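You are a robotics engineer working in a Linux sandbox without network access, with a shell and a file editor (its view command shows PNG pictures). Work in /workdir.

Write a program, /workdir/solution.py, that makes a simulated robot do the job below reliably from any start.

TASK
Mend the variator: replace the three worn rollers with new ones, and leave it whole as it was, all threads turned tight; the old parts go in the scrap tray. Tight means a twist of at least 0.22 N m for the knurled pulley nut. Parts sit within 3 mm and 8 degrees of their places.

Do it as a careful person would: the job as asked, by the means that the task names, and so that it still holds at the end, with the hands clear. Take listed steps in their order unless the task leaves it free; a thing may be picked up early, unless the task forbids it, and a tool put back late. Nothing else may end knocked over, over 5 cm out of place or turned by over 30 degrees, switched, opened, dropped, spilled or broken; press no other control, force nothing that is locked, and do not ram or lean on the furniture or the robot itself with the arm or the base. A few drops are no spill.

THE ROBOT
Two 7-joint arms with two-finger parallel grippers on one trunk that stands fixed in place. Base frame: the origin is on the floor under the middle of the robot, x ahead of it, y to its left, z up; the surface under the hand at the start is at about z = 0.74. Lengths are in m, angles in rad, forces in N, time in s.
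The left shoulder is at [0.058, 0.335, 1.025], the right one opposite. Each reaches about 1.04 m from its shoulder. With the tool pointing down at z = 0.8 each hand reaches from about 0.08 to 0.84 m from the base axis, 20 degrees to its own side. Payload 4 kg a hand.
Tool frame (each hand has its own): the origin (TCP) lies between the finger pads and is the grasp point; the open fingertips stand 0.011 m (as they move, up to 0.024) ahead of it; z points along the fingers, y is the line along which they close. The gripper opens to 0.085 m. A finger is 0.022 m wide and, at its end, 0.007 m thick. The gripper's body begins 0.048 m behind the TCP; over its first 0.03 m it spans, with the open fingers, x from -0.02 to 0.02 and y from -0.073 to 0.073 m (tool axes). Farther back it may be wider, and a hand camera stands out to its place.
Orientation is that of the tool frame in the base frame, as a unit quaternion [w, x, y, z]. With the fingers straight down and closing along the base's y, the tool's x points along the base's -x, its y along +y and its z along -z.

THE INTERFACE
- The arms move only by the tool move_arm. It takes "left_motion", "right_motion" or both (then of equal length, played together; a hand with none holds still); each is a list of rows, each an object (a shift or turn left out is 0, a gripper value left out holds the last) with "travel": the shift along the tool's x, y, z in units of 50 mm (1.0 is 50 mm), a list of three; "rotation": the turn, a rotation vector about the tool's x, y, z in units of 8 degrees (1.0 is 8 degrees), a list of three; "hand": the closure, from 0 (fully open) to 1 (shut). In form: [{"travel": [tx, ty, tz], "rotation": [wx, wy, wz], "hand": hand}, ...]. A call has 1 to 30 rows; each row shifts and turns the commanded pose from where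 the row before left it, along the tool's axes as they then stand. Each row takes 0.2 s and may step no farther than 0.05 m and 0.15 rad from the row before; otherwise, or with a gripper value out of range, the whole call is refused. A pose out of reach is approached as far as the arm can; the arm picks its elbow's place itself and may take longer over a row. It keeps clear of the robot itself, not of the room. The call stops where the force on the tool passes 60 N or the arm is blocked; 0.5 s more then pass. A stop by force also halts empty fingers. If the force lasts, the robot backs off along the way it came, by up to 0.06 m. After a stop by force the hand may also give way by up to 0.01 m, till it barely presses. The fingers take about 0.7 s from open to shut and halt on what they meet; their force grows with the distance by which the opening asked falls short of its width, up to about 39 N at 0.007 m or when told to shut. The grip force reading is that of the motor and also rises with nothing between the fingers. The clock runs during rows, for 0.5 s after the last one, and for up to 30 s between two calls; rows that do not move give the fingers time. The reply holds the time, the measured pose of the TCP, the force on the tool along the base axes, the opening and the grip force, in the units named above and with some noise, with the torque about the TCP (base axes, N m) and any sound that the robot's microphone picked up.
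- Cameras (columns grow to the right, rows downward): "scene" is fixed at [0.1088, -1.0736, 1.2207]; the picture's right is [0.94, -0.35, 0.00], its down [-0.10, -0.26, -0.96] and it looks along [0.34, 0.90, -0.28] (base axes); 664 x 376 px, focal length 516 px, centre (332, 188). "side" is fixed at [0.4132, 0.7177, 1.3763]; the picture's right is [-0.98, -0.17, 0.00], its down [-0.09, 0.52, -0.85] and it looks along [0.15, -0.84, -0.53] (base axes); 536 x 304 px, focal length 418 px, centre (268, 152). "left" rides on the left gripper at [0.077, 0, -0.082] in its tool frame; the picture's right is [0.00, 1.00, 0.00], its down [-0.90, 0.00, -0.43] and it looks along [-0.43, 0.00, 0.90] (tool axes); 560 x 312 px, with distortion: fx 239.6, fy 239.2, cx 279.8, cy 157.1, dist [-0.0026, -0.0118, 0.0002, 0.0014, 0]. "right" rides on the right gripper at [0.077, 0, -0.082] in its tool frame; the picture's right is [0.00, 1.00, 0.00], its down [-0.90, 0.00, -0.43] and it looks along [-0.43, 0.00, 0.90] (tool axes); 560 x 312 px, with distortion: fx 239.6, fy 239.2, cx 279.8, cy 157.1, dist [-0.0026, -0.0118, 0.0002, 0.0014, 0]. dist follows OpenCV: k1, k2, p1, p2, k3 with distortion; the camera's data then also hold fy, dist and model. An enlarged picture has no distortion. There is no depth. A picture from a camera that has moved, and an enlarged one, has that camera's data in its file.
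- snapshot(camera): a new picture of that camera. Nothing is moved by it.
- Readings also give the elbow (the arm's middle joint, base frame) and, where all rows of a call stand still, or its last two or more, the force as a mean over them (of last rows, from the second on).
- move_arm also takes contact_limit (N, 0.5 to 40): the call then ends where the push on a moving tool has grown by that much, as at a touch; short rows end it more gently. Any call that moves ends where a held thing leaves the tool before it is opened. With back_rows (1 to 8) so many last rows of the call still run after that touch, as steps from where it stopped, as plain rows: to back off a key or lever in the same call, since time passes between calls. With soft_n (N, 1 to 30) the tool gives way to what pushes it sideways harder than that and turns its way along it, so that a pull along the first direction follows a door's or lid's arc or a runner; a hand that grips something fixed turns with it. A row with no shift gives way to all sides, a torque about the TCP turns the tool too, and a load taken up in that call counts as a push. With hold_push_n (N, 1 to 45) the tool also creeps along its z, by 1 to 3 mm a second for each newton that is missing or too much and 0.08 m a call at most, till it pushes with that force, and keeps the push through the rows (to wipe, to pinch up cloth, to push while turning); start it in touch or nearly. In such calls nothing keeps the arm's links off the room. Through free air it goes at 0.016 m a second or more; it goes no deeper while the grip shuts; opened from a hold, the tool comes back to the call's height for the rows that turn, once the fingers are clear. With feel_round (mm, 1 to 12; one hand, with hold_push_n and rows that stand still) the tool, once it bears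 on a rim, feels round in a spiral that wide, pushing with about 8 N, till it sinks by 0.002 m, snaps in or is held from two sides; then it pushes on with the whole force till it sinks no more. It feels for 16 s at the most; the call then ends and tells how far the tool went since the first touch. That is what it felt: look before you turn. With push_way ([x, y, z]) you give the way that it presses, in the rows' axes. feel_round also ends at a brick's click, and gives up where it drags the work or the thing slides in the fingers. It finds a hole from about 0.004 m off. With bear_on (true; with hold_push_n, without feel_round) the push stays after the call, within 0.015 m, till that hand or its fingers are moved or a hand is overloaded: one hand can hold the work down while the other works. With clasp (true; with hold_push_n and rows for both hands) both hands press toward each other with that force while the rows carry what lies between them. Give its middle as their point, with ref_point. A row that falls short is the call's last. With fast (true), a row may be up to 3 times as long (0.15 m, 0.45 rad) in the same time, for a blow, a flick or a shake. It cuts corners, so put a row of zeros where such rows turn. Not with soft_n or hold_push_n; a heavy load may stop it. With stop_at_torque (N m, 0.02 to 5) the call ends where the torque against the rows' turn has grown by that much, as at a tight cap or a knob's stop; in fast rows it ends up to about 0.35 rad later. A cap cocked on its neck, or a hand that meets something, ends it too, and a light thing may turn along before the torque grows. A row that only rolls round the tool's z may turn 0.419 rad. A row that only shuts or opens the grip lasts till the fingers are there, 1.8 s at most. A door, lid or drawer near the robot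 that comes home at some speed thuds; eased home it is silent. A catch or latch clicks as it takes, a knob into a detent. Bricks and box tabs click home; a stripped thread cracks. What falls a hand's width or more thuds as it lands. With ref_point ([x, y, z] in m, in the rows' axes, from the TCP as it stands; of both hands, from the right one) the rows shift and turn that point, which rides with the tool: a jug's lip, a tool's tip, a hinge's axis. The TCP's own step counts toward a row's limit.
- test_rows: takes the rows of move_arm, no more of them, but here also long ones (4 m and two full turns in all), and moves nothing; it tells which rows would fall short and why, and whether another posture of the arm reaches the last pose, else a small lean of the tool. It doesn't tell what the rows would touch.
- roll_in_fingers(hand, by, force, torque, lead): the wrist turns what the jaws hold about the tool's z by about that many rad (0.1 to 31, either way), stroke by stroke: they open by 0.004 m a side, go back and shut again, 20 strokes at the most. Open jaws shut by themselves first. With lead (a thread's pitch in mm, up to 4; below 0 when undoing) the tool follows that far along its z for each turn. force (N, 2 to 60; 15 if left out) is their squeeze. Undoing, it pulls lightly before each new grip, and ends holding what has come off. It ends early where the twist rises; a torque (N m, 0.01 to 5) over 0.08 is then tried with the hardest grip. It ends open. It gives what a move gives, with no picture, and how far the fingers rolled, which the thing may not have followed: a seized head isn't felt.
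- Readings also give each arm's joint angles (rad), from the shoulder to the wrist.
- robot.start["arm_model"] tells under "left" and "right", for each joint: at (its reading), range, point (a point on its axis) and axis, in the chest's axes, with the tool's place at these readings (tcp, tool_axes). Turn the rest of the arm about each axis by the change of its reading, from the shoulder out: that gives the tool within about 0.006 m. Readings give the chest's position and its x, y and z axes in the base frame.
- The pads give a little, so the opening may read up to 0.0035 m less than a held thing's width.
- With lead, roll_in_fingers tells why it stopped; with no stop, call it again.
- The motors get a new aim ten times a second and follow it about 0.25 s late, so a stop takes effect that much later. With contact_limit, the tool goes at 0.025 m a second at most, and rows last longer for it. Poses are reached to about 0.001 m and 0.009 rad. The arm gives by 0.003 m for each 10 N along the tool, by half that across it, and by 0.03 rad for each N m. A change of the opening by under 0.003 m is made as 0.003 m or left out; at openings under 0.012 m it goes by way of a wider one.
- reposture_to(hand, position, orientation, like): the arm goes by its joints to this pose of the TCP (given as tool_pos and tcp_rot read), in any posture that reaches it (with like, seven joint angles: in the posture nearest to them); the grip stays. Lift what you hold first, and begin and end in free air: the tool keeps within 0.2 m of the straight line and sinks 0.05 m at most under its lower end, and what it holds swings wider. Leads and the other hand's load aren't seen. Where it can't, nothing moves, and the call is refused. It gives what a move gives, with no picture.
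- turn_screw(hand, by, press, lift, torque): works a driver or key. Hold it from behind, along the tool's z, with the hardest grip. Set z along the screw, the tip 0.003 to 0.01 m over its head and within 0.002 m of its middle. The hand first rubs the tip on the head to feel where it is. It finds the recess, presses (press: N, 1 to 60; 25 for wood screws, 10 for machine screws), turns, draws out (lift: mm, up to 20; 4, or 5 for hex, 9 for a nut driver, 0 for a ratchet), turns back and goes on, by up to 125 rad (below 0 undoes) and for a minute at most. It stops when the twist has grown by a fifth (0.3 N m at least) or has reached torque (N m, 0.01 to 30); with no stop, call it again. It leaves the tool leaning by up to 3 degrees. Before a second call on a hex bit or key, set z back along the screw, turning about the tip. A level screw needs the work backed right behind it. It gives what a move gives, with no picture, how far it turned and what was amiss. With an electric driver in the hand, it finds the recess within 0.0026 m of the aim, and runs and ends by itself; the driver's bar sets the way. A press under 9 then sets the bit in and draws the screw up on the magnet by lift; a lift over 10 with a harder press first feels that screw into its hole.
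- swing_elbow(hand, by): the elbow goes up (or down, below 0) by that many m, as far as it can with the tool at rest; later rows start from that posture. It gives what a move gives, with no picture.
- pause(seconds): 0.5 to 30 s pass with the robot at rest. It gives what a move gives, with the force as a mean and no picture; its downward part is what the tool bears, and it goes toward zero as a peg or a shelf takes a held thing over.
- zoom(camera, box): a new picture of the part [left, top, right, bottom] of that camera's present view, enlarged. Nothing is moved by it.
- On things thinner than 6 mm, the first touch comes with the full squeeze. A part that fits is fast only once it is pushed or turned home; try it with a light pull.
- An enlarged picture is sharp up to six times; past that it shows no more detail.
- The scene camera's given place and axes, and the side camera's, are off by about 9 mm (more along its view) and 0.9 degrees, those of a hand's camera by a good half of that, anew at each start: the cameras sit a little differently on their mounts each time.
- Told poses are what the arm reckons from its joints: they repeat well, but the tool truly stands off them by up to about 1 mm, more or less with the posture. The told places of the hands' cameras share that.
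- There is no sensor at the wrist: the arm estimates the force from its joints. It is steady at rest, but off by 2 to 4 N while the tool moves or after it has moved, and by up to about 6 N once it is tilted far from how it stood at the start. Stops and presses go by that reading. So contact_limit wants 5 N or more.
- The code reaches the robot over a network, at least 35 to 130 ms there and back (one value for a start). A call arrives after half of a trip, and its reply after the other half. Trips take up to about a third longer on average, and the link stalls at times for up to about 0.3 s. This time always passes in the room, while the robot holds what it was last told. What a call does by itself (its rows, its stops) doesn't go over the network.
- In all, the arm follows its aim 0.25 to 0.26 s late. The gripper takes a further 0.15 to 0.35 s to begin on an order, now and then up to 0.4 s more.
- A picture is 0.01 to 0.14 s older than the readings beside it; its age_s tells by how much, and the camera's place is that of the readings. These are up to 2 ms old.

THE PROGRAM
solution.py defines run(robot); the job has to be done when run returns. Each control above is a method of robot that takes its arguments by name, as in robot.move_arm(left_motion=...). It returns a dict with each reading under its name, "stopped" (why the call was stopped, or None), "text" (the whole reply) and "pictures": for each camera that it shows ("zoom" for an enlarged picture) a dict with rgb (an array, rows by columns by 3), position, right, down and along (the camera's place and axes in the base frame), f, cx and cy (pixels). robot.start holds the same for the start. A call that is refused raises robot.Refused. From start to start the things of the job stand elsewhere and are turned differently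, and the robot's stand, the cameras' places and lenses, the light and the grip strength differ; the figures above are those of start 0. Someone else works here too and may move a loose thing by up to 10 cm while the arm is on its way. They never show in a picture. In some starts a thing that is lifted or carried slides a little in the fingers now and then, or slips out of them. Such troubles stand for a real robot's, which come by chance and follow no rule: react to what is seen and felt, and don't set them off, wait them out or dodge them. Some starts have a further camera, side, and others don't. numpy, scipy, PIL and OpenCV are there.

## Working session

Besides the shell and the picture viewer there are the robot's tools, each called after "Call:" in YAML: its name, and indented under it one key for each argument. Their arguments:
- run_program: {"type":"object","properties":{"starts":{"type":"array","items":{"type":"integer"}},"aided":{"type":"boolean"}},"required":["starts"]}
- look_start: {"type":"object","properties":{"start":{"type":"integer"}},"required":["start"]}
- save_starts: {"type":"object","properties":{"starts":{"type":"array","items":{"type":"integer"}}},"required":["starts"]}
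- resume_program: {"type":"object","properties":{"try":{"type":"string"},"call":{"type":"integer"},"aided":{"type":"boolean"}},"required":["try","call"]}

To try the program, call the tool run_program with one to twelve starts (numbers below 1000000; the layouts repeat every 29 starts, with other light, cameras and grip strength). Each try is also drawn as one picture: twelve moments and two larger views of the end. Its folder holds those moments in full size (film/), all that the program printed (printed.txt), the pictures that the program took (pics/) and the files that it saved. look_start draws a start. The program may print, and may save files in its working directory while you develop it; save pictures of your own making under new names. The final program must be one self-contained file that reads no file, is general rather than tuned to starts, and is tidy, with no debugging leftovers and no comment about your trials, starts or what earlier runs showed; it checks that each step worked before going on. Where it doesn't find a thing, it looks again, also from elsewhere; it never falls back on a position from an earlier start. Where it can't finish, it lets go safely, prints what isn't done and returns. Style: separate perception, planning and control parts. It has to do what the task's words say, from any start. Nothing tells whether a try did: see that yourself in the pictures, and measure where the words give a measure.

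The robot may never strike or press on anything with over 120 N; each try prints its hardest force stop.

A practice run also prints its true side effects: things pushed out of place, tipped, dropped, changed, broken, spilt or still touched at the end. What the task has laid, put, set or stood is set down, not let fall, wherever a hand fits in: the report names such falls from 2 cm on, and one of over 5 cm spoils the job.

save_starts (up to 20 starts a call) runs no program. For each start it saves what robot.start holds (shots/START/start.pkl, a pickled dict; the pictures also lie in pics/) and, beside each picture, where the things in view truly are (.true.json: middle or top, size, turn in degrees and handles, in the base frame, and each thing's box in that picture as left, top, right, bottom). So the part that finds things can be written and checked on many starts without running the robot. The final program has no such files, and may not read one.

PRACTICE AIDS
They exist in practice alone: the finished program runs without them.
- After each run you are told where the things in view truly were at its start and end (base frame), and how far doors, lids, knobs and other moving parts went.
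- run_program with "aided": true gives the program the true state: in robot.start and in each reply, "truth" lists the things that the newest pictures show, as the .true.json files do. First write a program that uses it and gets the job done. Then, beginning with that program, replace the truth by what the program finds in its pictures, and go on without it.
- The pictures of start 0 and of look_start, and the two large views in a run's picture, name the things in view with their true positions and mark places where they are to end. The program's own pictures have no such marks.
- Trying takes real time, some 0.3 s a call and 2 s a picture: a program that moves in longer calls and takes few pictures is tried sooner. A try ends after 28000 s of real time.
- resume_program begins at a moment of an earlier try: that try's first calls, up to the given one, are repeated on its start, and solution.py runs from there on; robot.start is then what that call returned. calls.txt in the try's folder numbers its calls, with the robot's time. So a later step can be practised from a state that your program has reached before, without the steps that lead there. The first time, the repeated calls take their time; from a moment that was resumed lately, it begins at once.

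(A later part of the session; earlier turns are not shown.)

```bash
cd /workdir; cat src/a_geom.py
```

```text
"""Mend the variator: take off nut and ramp plate, swap the worn rollers for new ones, close it up tight.

The file has five parts: geometry, perception, planning, control and the job itself.
Lengths are in metres, angles in radians, forces in newtons.
"""
from dataclasses import dataclass
from functools import lru_cache
from itertools import product

import cv2
import numpy as np
from scipy import ndimage
from scipy.spatial.transform import Rotation

# ======================================================================================
# Geometry: the shapes of the parts and of the hand
# ======================================================================================

BENCH_Z = 0.74

# The variator. Its frame lies in the middle of its foot, with x toward a guide post.
FOOT_HALF, FOOT_TOP = 0.070, 0.010
BOLT_AT, BOLT_R, BOLT_TOP = 0.060, 0.0052, 0.014
RIM_R, RIM_INNER_R, RIM_BOTTOM, RIM_TOP = 0.062, 0.058, 0.044, 0.060
WALL_INNER, WALL_OUTER, WALL_TOP = 0.0097, 0.0127, 0.059
BOSS_R, BOSS_TOP = 0.013, 0.074
SHAFT_R, STUD_R, STUD_TOP = 0.008, 0.005, 0.1035
POST_AT, POST_TOP = 0.055, 0.083
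POST_ANGLES = np.radians([0, 120, 240])
SLOT_ANGLES = np.radians([30, 90, 150, 210, 270, 330])
SLOT_AT, SLOT_Z = 0.038, 0.0614

# The ramp plate and the nut. Their frames lie in the middle of their undersides.
PLATE_R, PLATE_TOP = 0.0575, 0.003
SLIDE_FROM, SLIDE_TO, SLIDE_HALF, SLIDE_TOP = 0.045, 0.058, 0.0073, 0.006
HUB_R, BORE_R, HUB_TOP = 0.0157, 0.0085, 0.017
NUT_R, NUT_HOLE_R, NUT_TOP = 0.0168, 0.0062, 0.014
NUT_SEAT = BOSS_TOP + HUB_TOP
THREAD_PITCH, THREAD_LENGTH = 0.00125, 0.007

# A roller's frame lies in its middle, with z along its axis.
ROLLER_R, ROLLER_HALF = 0.0115, 0.009
TRAY_HALF, TRAY_TOP, TRAY_FLOOR = np.array([0.065, 0.045]), 0.028, 0.004
CRADLE_TOP = 0.010
LEAFLET_SLOPE = np.radians(57)

FULL_OPENING = 0.085
UP = np.array([0.0, 0.0, 1.0])
FINGERS_DOWN = np.diag([-1.0, 1.0, -1.0])


class Trouble(Exception):
    """A step did not work."""


def rotation(vector):
    return cv2.Rodrigues(np.array(vector, float))[0]


def rotation_vector(matrix):
    return Rotation.from_matrix(matrix).as_rotvec()


def unit(vector):
    return vector / np.linalg.norm(vector, axis=-1, keepdims=True)


def heading(angle):
    return np.array([np.cos(angle), np.sin(angle), 0.0])


def bearing(vector):
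    return np.arctan2(vector[1], vector[0])


def wrapped(angle, period=2 * np.pi):
    return (angle + period / 2) % period - period / 2


def apart(a, b):
    """Horizontal distance."""
    return np.linalg.norm((np.asarray(a)[..., :2] - np.asarray(b)[..., :2]), axis=-1)


def attitude(yaw, lean=0.0, roll=0.0):
    """The tool pointing down, turned by yaw, then leant about its own y and x."""
    return rotation(yaw * UP) @ FINGERS_DOWN @ rotation([0, lean, 0]) @ rotation([roll, 0, 0])


def tilt_and_yaw(matrix):
    """Splits a tool attitude into the shortest tilt from straight down and a yaw."""
    axis = np.cross(-UP, matrix[:, 2])
    size = np.linalg.norm(axis)
    tilt = axis * (np.arctan2(size, -matrix[2, 2]) / size) if size > 1e-9 else axis
    return tilt, bearing(-(rotation(-tilt) @ matrix)[:, 0])


class Pose:
    """A place p and an attitude R."""

    def __init__(self, p=(0, 0, 0), R=None):
        self.p = np.array(p, float)
        self.R = np.eye(3) if R is None else R

    @classmethod
    def upright(cls, p, yaw=0.0):
        return cls(p, rotation(yaw * UP))

    @property
    def yaw(self):
        return bearing(self.R[:, 0])

    @property
    def tilt(self):
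        """The angle of z from the vertical, either way up."""
        return np.arccos(min(1.0, abs(self.R[2, 2])))

    def __call__(self, points):
        return np.asarray(points, float) @ self.R.T + self.p

    def __matmul__(self, other):
        return Pose(self(other.p), self.R @ other.R)

    def local(self, points):
        return (np.asarray(points, float) - self.p) @ self.R

    def inverse(self):
        return Pose(-self.p @ self.R, self.R.T)

    def shifted(self, shift):
        return Pose(self.p + shift, self.R)

    def nudged(self, step, axes=np.eye(3)):
        """Shifted by step[:3] and turned by step[3:], both taken along the given axes."""
        return Pose(self.p + axes @ step[:3], rotation(axes @ step[3:]) @ self.R)


@dataclass
class Solid:
    """A box, or with is_round a cylinder about its z."""
    pose: Pose
    half: np.ndarray
    is_round: bool = False

    @classmethod
    def box(cls, low, high):
        low, high = np.array(low, float), np.array(high, float)
        return cls(Pose((low + high) / 2), abs(high - low) / 2)

    @classmethod
    def drum(cls, radius, bottom, top):
        return cls(Pose((bottom + top) / 2 * UP), np.array([radius, radius, (top - bottom) / 2]), True)

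    def at(self, frame):
        return Solid(frame @ self.pose, self.half, self.is_round)

    def gap(self, points):
        """Distance from the surface, below zero inside."""
        q = abs(self.pose.local(points))
        if self.is_round:
            q = np.stack([np.hypot(q[:, 0], q[:, 1]), q[:, 2]], 1) - self.half[1:]
        else:
            q = q - self.half

    def corners(self, margin=0.0):
        if self.is_round:
            shape = [heading(a) + z * UP for z in (-1, 1) for a in np.arange(32) * np.pi / 16]
        else:
            shape = list(product((-1, 1), repeat=3))
        return self.pose(np.array(shape) * (self.half + margin))

    def skin(self, spacing):
        """Points spread over the surface."""
        if self.is_round:
            return self.corners()
        sides = [np.linspace(-1, 1, int(2 * h / spacing) + 2) for h in self.half]
        grid = np.array(list(product(*sides)))
        return self.pose(grid[abs(grid).max(1) > 0.999] * self.half)


def placed(solids, frame):
    return [solid.at(frame) for solid in solids]


ROLLER_SOLID = Solid.drum(ROLLER_R, -ROLLER_HALF, ROLLER_HALF)
TRAY_SOLID = Solid.box([*-TRAY_HALF, 0], [*TRAY_HALF, TRAY_TOP])
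TRAY_WALLS = [Solid.box([*(s * (TRAY_HALF - 0.004) * w - TRAY_HALF * (1 - w)), 0],
                        [*(s * TRAY_HALF * w + TRAY_HALF * (1 - w)), TRAY_TOP])
              for s in (-1, 1) for w in np.eye(2)]
PART_SOLIDS = {
    "new roller": [ROLLER_SOLID],
    "worn roller": [ROLLER_SOLID],
    "nut": [Solid.drum(NUT_R, 0, NUT_TOP)],
    "plate": [Solid.drum(PLATE_R + 0.001, 0, SLIDE_TOP), Solid.drum(HUB_R, 0, HUB_TOP)],
}
VARIATOR_SOLIDS = [
    Solid.box([-FOOT_HALF, -FOOT_HALF, 0], [FOOT_HALF, FOOT_HALF, FOOT_TOP]),
    Solid.drum(0.02, 0, RIM_BOTTOM),
    Solid.drum(RIM_R, RIM_BOTTOM, RIM_TOP),
    Solid.drum(SLOT_AT + ROLLER_R, RIM_TOP, BOSS_TOP),
    Solid.drum(SHAFT_R, BOSS_TOP, STUD_TOP),
    *[Solid.drum(0.006, 0, BOLT_TOP).at(Pose([x * BOLT_AT, y * BOLT_AT, 0])) for x, y in product((-1, 1), repeat=2)],
    *[Solid.box([POST_AT - 0.005, -0.0035, RIM_TOP], [POST_AT + 0.006, 0.0035, POST_TOP]).at(Pose.upright([0, 0, 0], a))
      for a in POST_ANGLES],
]


def fingertip(opening):
    """How far the fingertips stand ahead of the TCP: the fingers swing on links."""
    return np.sqrt(0.057 ** 2 - (opening / 2 - 0.0055) ** 2) - 0.0326


def finger_solids(opening):
    """Pads, their backs, knuckles, links and palm, in the tool frame."""
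    tip, y = fingertip(opening), opening / 2
    solids = [Solid.box([-0.02, -0.043, -0.08], [0.02, 0.043, -0.048])]
    for s in (-1, 1):
        solids += [Solid.box([-0.011, s * y, tip - 0.038], [0.011, s * (y + 0.0075), tip]),
                   Solid.box([-0.0075, s * (y + 0.0075), tip - 0.04], [0.0075, s * (y + 0.0135), tip - 0.005]),
                   Solid.box([-0.015, s * y, tip - 0.058], [0.015, s * (y + 0.031), tip - 0.038]),
                   Solid.box([-0.02, s * min(y, 0.02), -0.056], [0.02, s * (y + 0.018), tip - 0.058]),
                   Solid.box([-0.014, s * 0.02, -0.056], [0.014, s * min(y + 0.041, 0.075), tip - 0.058]),
                   Solid.box([-0.014, s * 0.02, -0.098], [0.014, s * max(0.068, y + 0.031), -0.056])]
    return solids


@lru_cache(maxsize=None)
def hand_points(opening):
    """Points on the whole hand, with its camera and wrist, in the tool frame."""
    rest = [Solid.box([-0.06, -0.018, -0.127], [-0.037, 0.018, -0.087]),
            Solid.box([0.069, -0.014, -0.124], [0.104, 0.014, -0.089]),
            Solid.box([0.04, -0.045, -0.175], [0.078, 0.045, -0.145]),
            Solid.drum(0.038, -0.11, -0.08), Solid.drum(0.046, -0.2, -0.145)]
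    return np.vstack([s.skin(0.007 if s.pose.p[2] > -0.03 else 0.012) for s in finger_solids(opening) + rest])


@dataclass(eq=False)
class Part:
    """A loose part: a key of PART_SOLIDS and where it is."""
    kind: str
    pose: Pose

    @property
    def solids(self):
        return placed(PART_SOLIDS[self.kind], self.pose)

    @property
    def points(self):
        return np.vstack([solid.corners() for solid in self.solids])
```

```bash
cd /workdir; cat src/b_percep.py
```

```text
# ======================================================================================
# Perception: pictures, colours, and fits of the known shapes to them
# ======================================================================================

class Eye:
    """A hand camera: its told mount, the error of that mount, and the bench's colour in it."""

    def __init__(self, picture, tool):
        self.mount = tool.inverse() @ camera_pose(picture)
        self.error = Pose()
        self.calibrated = False
        self.bench_z = BENCH_Z
        self.size = np.array(picture["rgb"].shape[1::-1], float)
        self.f, self.centre = picture["f"], np.array([picture["cx"], picture["cy"]])
        self.bench_colour = commonest_colour(picture["rgb"])

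    def box_round(self, tool, point, radius):
        """The part of the present view that shows a ball round the point."""
        q = (tool @ self.mount @ self.error).local(point)
        slant = np.linalg.norm(q) / q[2]
        half = self.size / 2 * np.clip(2 * self.f * radius * slant / q[2] / self.size[1], 0.2, 1)
        middle = np.clip(self.centre + self.f * q[:2] / q[2], half, self.size - half)
        return [float(v) for v in (*(middle - half), *(middle + half))]


def camera_pose(picture):
    u, _, vt = np.linalg.svd(np.stack([picture["right"], picture["down"], picture["along"]], 1))
    return Pose(picture["position"], u @ vt)


def commonest_colour(rgb):
    """The colour of the bench, which fills most of a hand camera's picture."""
    pixels = cv2.blur(rgb.astype(np.float32), (5, 5))[::4, ::4].reshape(-1, 3) + 4
    pixels = pixels[pixels[:, 1] > 45]
    hue = np.log(pixels[:, ::2] / pixels[:, 1:2])
    counts, u, v = np.histogram2d(*hue.T, bins=np.arange(-1, 1, 0.02))
    i, j = np.unravel_index(np.argmax(ndimage.gaussian_filter(counts, 1)), counts.shape)
    return np.median(pixels[np.linalg.norm(hue - [u[i] + 0.01, v[j] + 0.01], axis=1) < 0.05], 0)


class View:
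    """One undistorted picture of a hand camera. Colours are taken relative to the bench's."""

    def __init__(self, picture, eye, opening):
        self.eye, self.told = eye, camera_pose(picture)
        self.tool = self.told @ eye.mount.inverse()
        self.f, self.centre = picture["f"], np.array([picture["cx"], picture["cy"]]) - 0.5
        self.image = (cv2.GaussianBlur(picture["rgb"].astype(np.float32), (0, 0), 0.9) + 4) / eye.bench_colour
        self.shape = self.image.shape[:2]
        log = np.log(self.image)
        self.red, self.blue, self.light = log[..., 0] - log[..., 1], log[..., 2] - log[..., 1], log[..., 1]
        self.hand = self.cover(placed(finger_solids(opening), self.tool), 0.001 if eye.calibrated else 0.007)

    @property
    def camera(self):
        return self.told @ self.eye.error

    def project(self, points, camera=None):
        q = (camera or self.camera).local(points)
        return q[..., :2] / np.maximum(q[..., 2:], 0.005) * self.f + self.centre

    def on_level(self, pixel, z):
        """Where the ray through a pixel meets the level z, or None if it does not go down."""
        camera = self.camera
        ray = camera.R @ [*((pixel - self.centre) / self.f), 1]
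        return camera.p + ray * (z - camera.p[2]) / ray[2] if ray[2] < -0.1 else None

    def pixel_size(self, point):
        return self.camera.local(point)[2] / self.f

    def cover(self, solids, margin=0.0):
        """The pixels that the solids take up."""
        mask = np.zeros(self.shape, np.uint8)
        for solid in solids:
            pixels = np.clip(self.project(solid.corners(margin)), -9999, 9999)
            cv2.fillConvexPoly(mask, cv2.convexHull(pixels.round().astype(np.int32)), 1)
        return mask > 0

    def read(self, image, points):
        """The image's values at the points; zero outside the picture."""
        x, y = np.moveaxis(self.project(points).round().astype(int), -1, 0)
        inside = (x >= 0) & (x < self.shape[1]) & (y >= 0) & (y < self.shape[0])
        return image[y * inside, x * inside] * inside

    def colour(self, name):
        """The pixels that have the colour of the named stuff."""
        red, blue, light = self.red, self.blue, self.light
        grey = (abs(red + 0.12) < 0.13) & (abs(blue - 0.14) < 0.16) & (blue - red > 0.11)
        return ~self.hand & {
            "bench": lambda: (np.hypot(red, blue) < 0.075) & (light > -0.9),
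            "foot": lambda: (abs(red + 0.45) < 0.17) & (abs(blue - 0.35) < 0.15),
            "tray": lambda: (red > 0.45) & (blue < 0.3),
            "cradle": lambda: (abs(red - 0.1) < 0.1) & (abs(blue + 0.24) < 0.13),
            "paper": lambda: grey & (light > 0.1),
            "plate": lambda: grey,
            "nut": lambda: (abs(red - 0.05) < 0.2) & (abs(blue + 0.45) < 0.28),
            "sound roller": lambda: blue < -0.65,
            "new roller": lambda: (blue > 0.5) & (red < -0.25),
            "worn roller": lambda: grey & (light < -0.55),
        }[name]()


def blobs(mask, least=6):
    """The connected pieces of a mask, each as an array of pixels (x, y)."""
    labels, _ = ndimage.label(mask, np.ones((3, 3)))
    pieces = []
    for number, (rows, columns) in enumerate(ndimage.find_objects(labels), 1):
        y, x = np.nonzero(labels[rows, columns] == number)
        if len(x) >= least:
            pieces.append(np.stack([x + columns.start, y + rows.start], 1))
    return pieces


def solve(misfit, spread, softness, rounds=6, start=None):
    """Robust least squares for a small step; spread is each unknown's prior range (0 fixes it)."""
    spread = np.array(spread, float)
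    step, free = np.zeros(len(spread)) if start is None else start * (spread > 0), np.flatnonzero(spread)
    for _ in range(rounds):
        errors = misfit(step)
        slopes = np.stack([(misfit(step + 1e-5 * np.eye(len(step))[i]) - errors) / 1e-5 for i in free], 1)
        weighted = slopes.T / (softness ** 2 + errors ** 2)
        prior = spread[free] ** -2.0
        step[free] -= np.linalg.solve(weighted @ slopes + np.diag(prior), weighted @ errors + prior * step[free])
    return step


# ---- Outlines: parts known by their edges ---------------------------------------------

class Outline:
    """Sample points on a part's level edges, and the discs on its axis that can hide them.

    A row of edges holds a point, its outward direction and its side: 1 if it shows only on the side
    away from the camera, -1 only on the near side, 0 on both.
    """

    def __init__(self, edges, discs):
        self.edges, self.discs = np.vstack(edges), np.array(discs, float).reshape(-1, 2)

    def on(self, other, height):
        """This outline standing on another one at the given height."""
        return Outline([other.edges, self.edges + np.eye(7)[2] * height],
                       np.vstack([other.discs, self.discs + [0, height]]))

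    def seen(self, view, pose):
        """The points in sight, in the part's frame, with their pixels and the edges' normals there."""
        points, outward, side = self.edges[:, :3], self.edges[:, 3:6], self.edges[:, 6]
        rays = pose.local(view.camera.p) - points
        keep = side * (unit(rays) * outward).sum(1) < 0.03
        for radius, z in self.discs:
            crossing = points + rays * ((z - points[:, 2]) / rays[:, 2])[:, None]
            keep &= (points[:, 2] > z - 1e-4) | (np.hypot(crossing[:, 0], crossing[:, 1]) > radius + 0.0008)
        keep &= view.read(~view.hand, pose(points))
        points, along = points[keep], np.cross(UP, outward[keep])
        pixels = view.project(pose(points))
        tangents = unit(view.project(pose(points + 1e-4 * along)) - pixels)
        return points, pixels, tangents[:, ::-1] * [1, -1]


def circle(radius, z, count, side=0, centre=(0, 0), start=0.0):
    angles = start + np.arange(count) * 2 * np.pi / count
    return np.array([[*(radius * heading(a) + [*centre, z]), *heading(a), side] for a in angles])


def straight(start, end, z, count, yaw, side=0):
    """An edge from start to end, with the outside on its right, turned by yaw about the axis."""
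    frame, start, end = Pose.upright(z * UP, yaw), np.array([*start, 0]), np.array([*end, 0])
    outward = frame.R @ np.cross(unit(end - start), UP)
    return np.array([[*frame(start + (end - start) * (i + 0.5) / count), *outward, side] for i in range(count)])


def plate_outline():
    rim = np.vstack([circle(PLATE_R, PLATE_TOP, 72, 1), circle(PLATE_R, 0, 72, -1)])
    between_slides = abs(wrapped(np.arctan2(rim[:, 1], rim[:, 0]), 2 * np.pi / 3)) > 0.17
    corners = [(SLIDE_TO, SLIDE_HALF), (SLIDE_FROM, SLIDE_HALF), (SLIDE_FROM, -SLIDE_HALF), (SLIDE_TO, -SLIDE_HALF)]
    slides = [straight(a, b, z, 5, yaw, side) for yaw in POST_ANGLES for a, b in zip(corners, corners[1:])
              for z, side in ((SLIDE_TOP, 1), (PLATE_TOP, -1))]
    return Outline([rim[between_slides], circle(HUB_R, HUB_TOP, 24), circle(BORE_R, HUB_TOP, 24), *slides],
                   [(PLATE_R, 0), (PLATE_R, PLATE_TOP), (HUB_R, HUB_TOP)])


def dish_outline():
    foot = [straight((FOOT_HALF, -0.065), (FOOT_HALF, 0.065), z, 16, k * np.pi / 2, side)
            for k in range(4) for z, side in ((FOOT_TOP, 1), (0, -1))]
    bolts = [circle(BOLT_R, BOLT_TOP, 6, 0, (x * BOLT_AT, y * BOLT_AT), np.pi / 6)
             for x, y in product((-1, 1), repeat=2)]
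    return Outline([*foot, *bolts, circle(RIM_R, RIM_TOP, 60)], [(RIM_R, RIM_TOP), (RIM_R, RIM_BOTTOM)])


def inside_outline():
    walls = [straight((0.026, s * WALL_OUTER), (0.054, s * WALL_OUTER), WALL_TOP, 4, yaw)
             for yaw in SLOT_ANGLES for s in (-1, 1)]
    return Outline([circle(RIM_INNER_R, RIM_TOP, 60), circle(BOSS_R, BOSS_TOP, 20), circle(STUD_R, STUD_TOP, 20),
                    *walls], [(SHAFT_R, NUT_SEAT), (STUD_R, STUD_TOP)])


PLATE_OUTLINE = plate_outline()
NUT_OUTLINE = Outline([circle(NUT_R, NUT_TOP, 48), circle(NUT_HOLE_R, NUT_TOP, 32)], [(NUT_R, 0), (NUT_R, NUT_TOP)])
OPEN_OUTLINE = inside_outline().on(dish_outline(), 0)
COVERED_OUTLINE = PLATE_OUTLINE.on(dish_outline(), BOSS_TOP)
WHOLE_OUTLINE = NUT_OUTLINE.on(COVERED_OUTLINE, NUT_SEAT)


def match_outline(view, outline, guess, reach, yaws=(0.0,), depths=(0.0,)):
    """Slides the outline over the picture; gives the pose that lies best on its edges, and a score."""
    coarse = max(1.0, reach / view.pixel_size(guess.p) / 24)
    image = cv2.resize(np.sqrt(view.image), None, fx=1 / coarse, fy=1 / coarse, interpolation=cv2.INTER_AREA)
    dx, dy = cv2.Sobel(image, -1, 1, 0) / 8, cv2.Sobel(image, -1, 0, 1) / 8
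    bins, span = 12, int(np.ceil(reach / view.pixel_size(guess.p) / coarse))
    across = np.array([np.linalg.norm(dx * np.cos(a) + dy * np.sin(a), axis=2) for a in np.arange(bins) * np.pi / bins])
    strength = np.maximum(across - 1.5 * np.roll(across, bins // 2, 0), 0)
    strength = ndimage.gaussian_filter(strength / (strength + 0.03), (0, 0.7, 0.7))
    windows = np.lib.stride_tricks.sliding_window_view(
        np.pad(strength, ((0, 0), (span, span + 1), (span, span + 1))), (2 * span + 1,) * 2, (1, 2))
    camera, best = view.camera, (0.0, guess)
    for yaw, depth in product(yaws, depths):
        pose = Pose(guess.p + depth * unit(guess.p - camera.p), guess.R @ rotation(yaw * UP))
        _, pixels, normals = outline.seen(view, pose)
        if len(pixels) < 20:
            continue
        x, y = ((pixels + 0.5) / coarse).astype(int).T
        kind = np.round(np.arctan2(normals[:, 1], normals[:, 0]) / np.pi * bins).astype(int) % bins
        scores = windows[kind, y, x].mean(0)
        row, column = np.unravel_index(np.argmax(scores), scores.shape)
        if scores[row, column] > best[0]:
            shift = camera.R @ [column - span, row - span, 0] * coarse * view.pixel_size(pose.p)
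            best = scores[row, column], pose.shifted(shift)
    return best[1], best[0]


def find_edges(view, outline, pose, span):
    """For the outline's points in sight: the points, the nearest strong edge, its normal, and if there is one."""
    points, pixels, normals = outline.seen(view, pose)
    steps = np.arange(-span - 0.5, span + 0.6, 0.5)
    lines = pixels[:, None] + normals[:, None] * steps[:, None]
    lines = np.stack([lines + k * normals[:, None, ::-1] * [1, -1] for k in (-1.2, 0, 1.2)])
    profiles = np.stack([ndimage.map_coordinates(view.image[..., c], [lines[..., 1], lines[..., 0]], order=1,
                                                 mode="nearest").mean(0) for c in range(3)], -1)
    slope = np.linalg.norm(profiles[:, 2:] - profiles[:, :-2], axis=-1)
    peaks = (slope[:, 1:-1] >= slope[:, :-2]) & (slope[:, 1:-1] > slope[:, 2:])
    merit = peaks * np.sqrt(slope[:, 1:-1]) * np.exp(-(steps[2:-2] / span) ** 2)
    rows, i = np.arange(len(points)), np.argmax(merit, 1)
    before, top, after = slope[rows, i], slope[rows, i + 1], slope[rows, i + 2]
    offset = steps[i + 2] + 0.25 * np.clip((after - before) / np.maximum(2 * top - before - after, 1e-6), -2, 2)
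    return points, pixels + normals * offset[:, None], normals, peaks[rows, i] & (top > 0.025)


def edge_misfit(view, edges, pose, camera=None):
    points, found, normals, good = edges
    return ((view.project(pose(points), camera) - found) * normals).sum(1)[good]


def agreement(views, outline, pose):
    """The share of the outline's points in sight that lie on an edge."""
    hits = total = 0
    for view in views:
        edges = find_edges(view, outline, pose, 3)
        hits += (abs(edge_misfit(view, edges, pose)) < max(1.0, 0.0004 / view.pixel_size(pose.p))).sum()
        total += len(edges[0])
    return hits / max(total, 30)


def fit_outline(views, outline, guess, spread, start=None, axes=np.eye(3)):
    """Refines a pose on the pictures' edges. spread says how far it may be from the guess."""
    pose = start or guess
    for span in (6, 4, 3, 2.5):
        edges = [find_edges(view, outline, pose, span) for view in views]
        base = np.r_[(pose.p - guess.p) @ axes, rotation_vector(pose.R @ guess.R.T) @ axes]
        step = solve(lambda s: np.concatenate([edge_misfit(v, e, guess.nudged(s, axes)) for v, e in zip(views, edges)]),
                     spread, span / 3, start=base)
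        pose = guess.nudged(step, axes)
    return pose


def calibrate(views, outline, sightings):
    """Finds the camera's true mount and the variator's pose from pictures of it from several sides.

    sightings are the variator's poses as each picture alone shows it. Gives the pose and its agreement.
    """
    eye = views[0].eye
    edges = [find_edges(view, outline, pose, 3) for view, pose in zip(views, sightings)]
    guess = Pose.upright([*np.mean([pose.p[:2] for pose in sightings], 0), BENCH_Z], sightings[0].yaw)
    spread = [0.05, 0.05, 0.0006, 0, 0, 0.1] + [0.008] * 3 + [0.012] * 3

    def misfit(step):
        pose, error = guess.nudged(step[:6]), Pose().nudged(step[6:])
        return np.concatenate([edge_misfit(v, e, pose, v.told @ error) for v, e in zip(views, edges)])

    step = None
    for softness in (20, 4, 2, 1.5, 1.5):
        step = solve(misfit, spread, softness, start=step)
        pose, eye.error = guess.nudged(step[:6]), Pose().nudged(step[6:])
        if softness < 4:
            edges = [find_edges(view, outline, pose, 3) for view in views]
    return pose, min(agreement([view], outline, pose) for view in views)


def spot_variator(view):
    """The likeliest place of the variator in a wide view, and its score. Its foot lies on bare bench."""
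    best, foot = (None, 0.0), view.colour("foot")
    for blob in blobs(ndimage.binary_dilation(foot, iterations=4), 250):
        middle = view.on_level(blob.mean(0), BENCH_Z + FOOT_TOP)
        if middle is None or not 0.2 < np.hypot(*middle[:2]) < 1.0:
            continue
        guess = Pose([*middle[:2], BENCH_Z])
        pose, score = match_outline(view, WHOLE_OUTLINE, guess, 0.07, np.radians(np.arange(0, 90, 6)), (-0.01, 0.01))
        pose = Pose.upright(view.on_level(view.project(pose.p), BENCH_Z), pose.yaw)
        ring = pose(circle(0.105, 0, 60)[:, :3])
        bare = view.read(view.colour("bench"), ring).sum() / max(30, view.read(~view.hand, ring).sum())
        if bare > 0.4 and score > best[1]:
            best = pose, score
    return best


# ---- Silhouettes: rollers and the tray, known by their colour --------------------------

DIRECTIONS = np.array([heading(a)[:2] for a in np.arange(32) * np.pi / 16])


def silhouette(view, kind, point, size):
    """The pixels of that colour round the point, or None."""
    mask, scale = view.colour(kind), view.pixel_size(point)
    near = [blob for blob in blobs(ndimage.binary_opening(mask), 0.03 * (size / scale) ** 2)
            if np.linalg.norm(blob - view.project(point), axis=1).min() < 0.5 * size / scale]
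    return max(near, key=len) if near else None


def fit_silhouette(sightings, corners, guess, spread, axes=np.eye(3), directions=DIRECTIONS):
    """Fits a convex shape to its silhouettes, given as (view, pixels). Gives the pose and the misfit in metres."""
    extents = [(pixels @ directions.T).max(0) + 0.5 for _, pixels in sightings]

    def misfit(step):
        pose = guess.nudged(step[:6], axes)
        return np.concatenate([((view.project(pose(corners)) @ directions.T).max(0) - extent) * view.pixel_size(guess.p)
                               + step[6] for (view, _), extent in zip(sightings, extents)])

    step = solve(misfit, [*spread, 0.0004], 0.003, 4)
    step = solve(misfit, [*spread, 0.0004], 0.0006, 4, start=step)
    return guess.nudged(step[:6], axes), np.sqrt(np.mean(misfit(step) ** 2))


def lying(point, yaw):
    """The pose of a roller whose axis lies level, along yaw."""
    return Pose(point, rotation(yaw * UP) @ rotation([0, np.pi / 2, 0]))


def fit_roller(sightings, point, z_spread):
    """A roller's pose, lying any way or standing, and the misfit. point is its rough place if it lies."""
    corners = ROLLER_SOLID.corners()
    starts = [(lying(point, yaw), 1.0) for yaw in np.arange(4) * np.pi / 4]
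    starts.append((Pose(point - (ROLLER_R - ROLLER_HALF) * UP), 0.0))
    return min((fit_silhouette(sightings, corners, pose, [0.05, 0.05, z_spread, 0, 0, turn]) for pose, turn in starts),
               key=lambda fit: fit[1])


def fit_tray(view, bench_z):
    """The tray's pose if the picture shows all of it, else None."""
    for blob in blobs(ndimage.binary_closing(view.colour("tray"), iterations=2), 300):
        middle = view.on_level(blob.mean(0), bench_z + TRAY_TOP / 2)
        if middle is None or not 0.004 < len(blob) * view.pixel_size(middle) ** 2 < 0.02:
            continue
        pose, misfit = min((fit_silhouette([(view, blob)], TRAY_SOLID.corners(-0.001),
                                           Pose.upright([*middle[:2], bench_z], yaw), [0.05, 0.05, 0, 0, 0, 1])
                            for yaw in np.arange(4) * np.pi / 4), key=lambda fit: fit[1])
        if misfit < 0.003:
            return pose
    return None


def slot_contents(views, variator):
    """What each channel of the open variator holds: a kind of roller, or None."""
    contents = []
    for angle in SLOT_ANGLES:
        back = [[SLOT_AT + ROLLER_R * np.sin(a), y, SLOT_Z + ROLLER_R * np.cos(a)]
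                for a in np.linspace(-0.7, 0.7, 7) for y in np.linspace(-0.005, 0.005, 5)]
        points = (variator @ Pose.upright([0, 0, 0], angle))(back)
        seen = sum(view.read(~view.hand, points).sum() for view in views)
        share = {kind: sum(view.read(view.colour(kind), points).sum() for view in views) / max(seen, 1)
                 for kind in ("sound roller", "new roller", "worn roller")}
        kind = max(share, key=share.get)
        contents.append(kind if share[kind] > 0.4 else None)
    return contents


# ---- The scene: what the pictures so far have shown ------------------------------------

class Scene:
    """Where things are on the bench. Every wide view brings it up to date."""

    CELL = 0.004

    def __init__(self):
        self.bench_z = BENCH_Z
        self.variator = None
        self.fitted = ["plate", "nut"]
        self.tray = None
        self.leaflet = None
        self.parts = []
        x, y = np.meshgrid(np.arange(0.1, 1.1, self.CELL), np.arange(-0.8, 0.8, self.CELL), indexing="ij")
        self.cells = np.stack([x, y, np.full_like(x, BENCH_Z)], -1)
        self.bare = np.zeros(x.shape, bool)
        self.cradles = np.zeros(x.shape, bool)

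    def seat(self, kind):
        """Where the plate or the nut belongs."""
        return self.variator.shifted((BOSS_TOP if kind == "plate" else NUT_SEAT) * UP)

    def slot(self, index):
        """Where a roller belongs."""
        angle = self.variator.yaw + SLOT_ANGLES[index]
        return lying(self.variator.p + SLOT_AT * heading(angle) + SLOT_Z * UP, angle + np.pi / 2)

    def outline(self):
        return [OPEN_OUTLINE, COVERED_OUTLINE, WHOLE_OUTLINE][len(self.fitted)]

    def loose(self, kind):
        return [part for part in self.parts if part.kind == kind]

    def in_tray(self, point):
        return self.tray is not None and bool((abs(self.tray.local(point)[:2]) < TRAY_HALF).all())

    def variator_solids(self):
        if self.variator is None:
            return []
        return placed(VARIATOR_SOLIDS, self.variator) + [
            solid for kind in self.fitted for solid in Part(kind, self.seat(kind)).solids]

    def solids(self, but=None):
        return (self.variator_solids() + (placed(TRAY_WALLS, self.tray) if self.tray else [])
                + ([self.leaflet] if self.leaflet else [])
                + [solid for part in self.parts if part is not but for solid in part.solids])

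    def distance_map(self, mask):
        """A function that gives the horizontal distance of points from the cells of the mask."""
        distance = ndimage.distance_transform_edt(~mask) * self.CELL if mask.any() else np.ones(mask.shape)

        def at(points):
            index = (np.atleast_2d(points)[:, :2] - self.cells[0, 0, :2]) / self.CELL
            return ndimage.map_coordinates(distance, index.T, order=1, mode="nearest")
        return at

    def note(self, view):
        self.note_leaflet(view)
        self.tray = fit_tray(view, self.bench_z) or self.tray
        tall = self.variator_solids() + ([self.leaflet] if self.leaflet else [])
        open_view = ~view.hand & ~view.cover(tall, 0.002)
        self.note_bench(view, open_view)
        for kind in ("new roller", "worn roller"):
            self.note_rollers(view, open_view, kind)

    def note_bench(self, view, open_view):
        sight = self.cells - view.camera.p
        seen = view.read(open_view, self.cells) & (apart(sight, [0, 0]) < -1.3 * sight[..., 2])
        self.bare[seen] = view.read(ndimage.binary_closing(view.colour("bench"), border_value=1), self.cells[seen])
        self.cradles[seen] = view.read(view.colour("cradle"), self.cells[seen] + 0.005 * UP)
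        self.cradles = ndimage.binary_opening(self.cradles, np.ones((3, 3)))

    def note_leaflet(self, view):
        """Finds the lower edge of the leaflet beyond the variator and takes it for a slanting wall."""
        if self.leaflet is not None:
            return
        paper, bench = view.colour("paper"), view.colour("bench")
        ahead, along = np.meshgrid(np.arange(0.09, 0.4, 0.002), np.arange(-0.35, 0.35, 0.005), indexing="ij")
        strips, best = np.stack([ahead, along, 0 * ahead], -1), 0.15
        for yaw in np.radians(np.arange(-30, 30.1, 1.5)):
            frame = Pose.upright(self.variator.p, yaw)
            length = (view.read(bench, frame(strips))[:-4] & view.read(paper, frame(strips))[4:]).sum(1) * 0.005
            length = ndimage.uniform_filter1d(length, 3)
            if length.max() > best:
                best = length.max()
                edge = Pose(frame([ahead[np.argmax(length) + 2, 0], 0, 0]),
                            frame.R @ rotation([0, np.pi / 2 - LEAFLET_SLOPE, 0]))
                self.leaflet = Solid.box([0, -0.5, 0], [0.3, 0.5, 0.33]).at(edge)

    def note_rollers(self, view, open_view, kind):
        """Moves, adds and drops rollers of a kind, as far as the view shows their places."""
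        plates = view.cover([solid for part in self.loose("plate") for solid in part.solids], 0.004)
        mask = view.colour(kind) & (open_view & ~plates if kind == "worn roller" else True)
        found = []
        for blob in blobs(ndimage.binary_opening(mask), 12):
            point = view.on_level(blob.mean(0), self.bench_z + ROLLER_R)
            if point is not None and self.may_be_roller(view, blob, point):
                found.append(point)
        for part in self.loose(kind):
            distances = [apart(point, part.pose.p) for point in found]
            if distances and min(distances) < 0.016:
                point = found.pop(int(np.argmin(distances)))
                if min(distances) > 0.006 and view.read(open_view, part.points).all():
                    part.pose = Pose(point, part.pose.R)
            elif view.read(open_view, part.points).all():
                self.parts.remove(part)
        self.parts += [Part(kind, Pose(point)) for point in found]

    def may_be_roller(self, view, blob, point):
        scale = view.pixel_size(point)
        in_dish = apart(view.on_level(blob.mean(0), self.bench_z + SLOT_Z), self.variator.p) < RIM_R
        printed = self.leaflet is not None and self.leaflet.pose.local(point)[0] > -0.005
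        return (1.2e-4 < len(blob) * scale ** 2 < 1.3e-3 and np.ptp(blob, axis=0).max() * scale < 0.06
                and scale < 0.003 and not in_dish and not printed)
```

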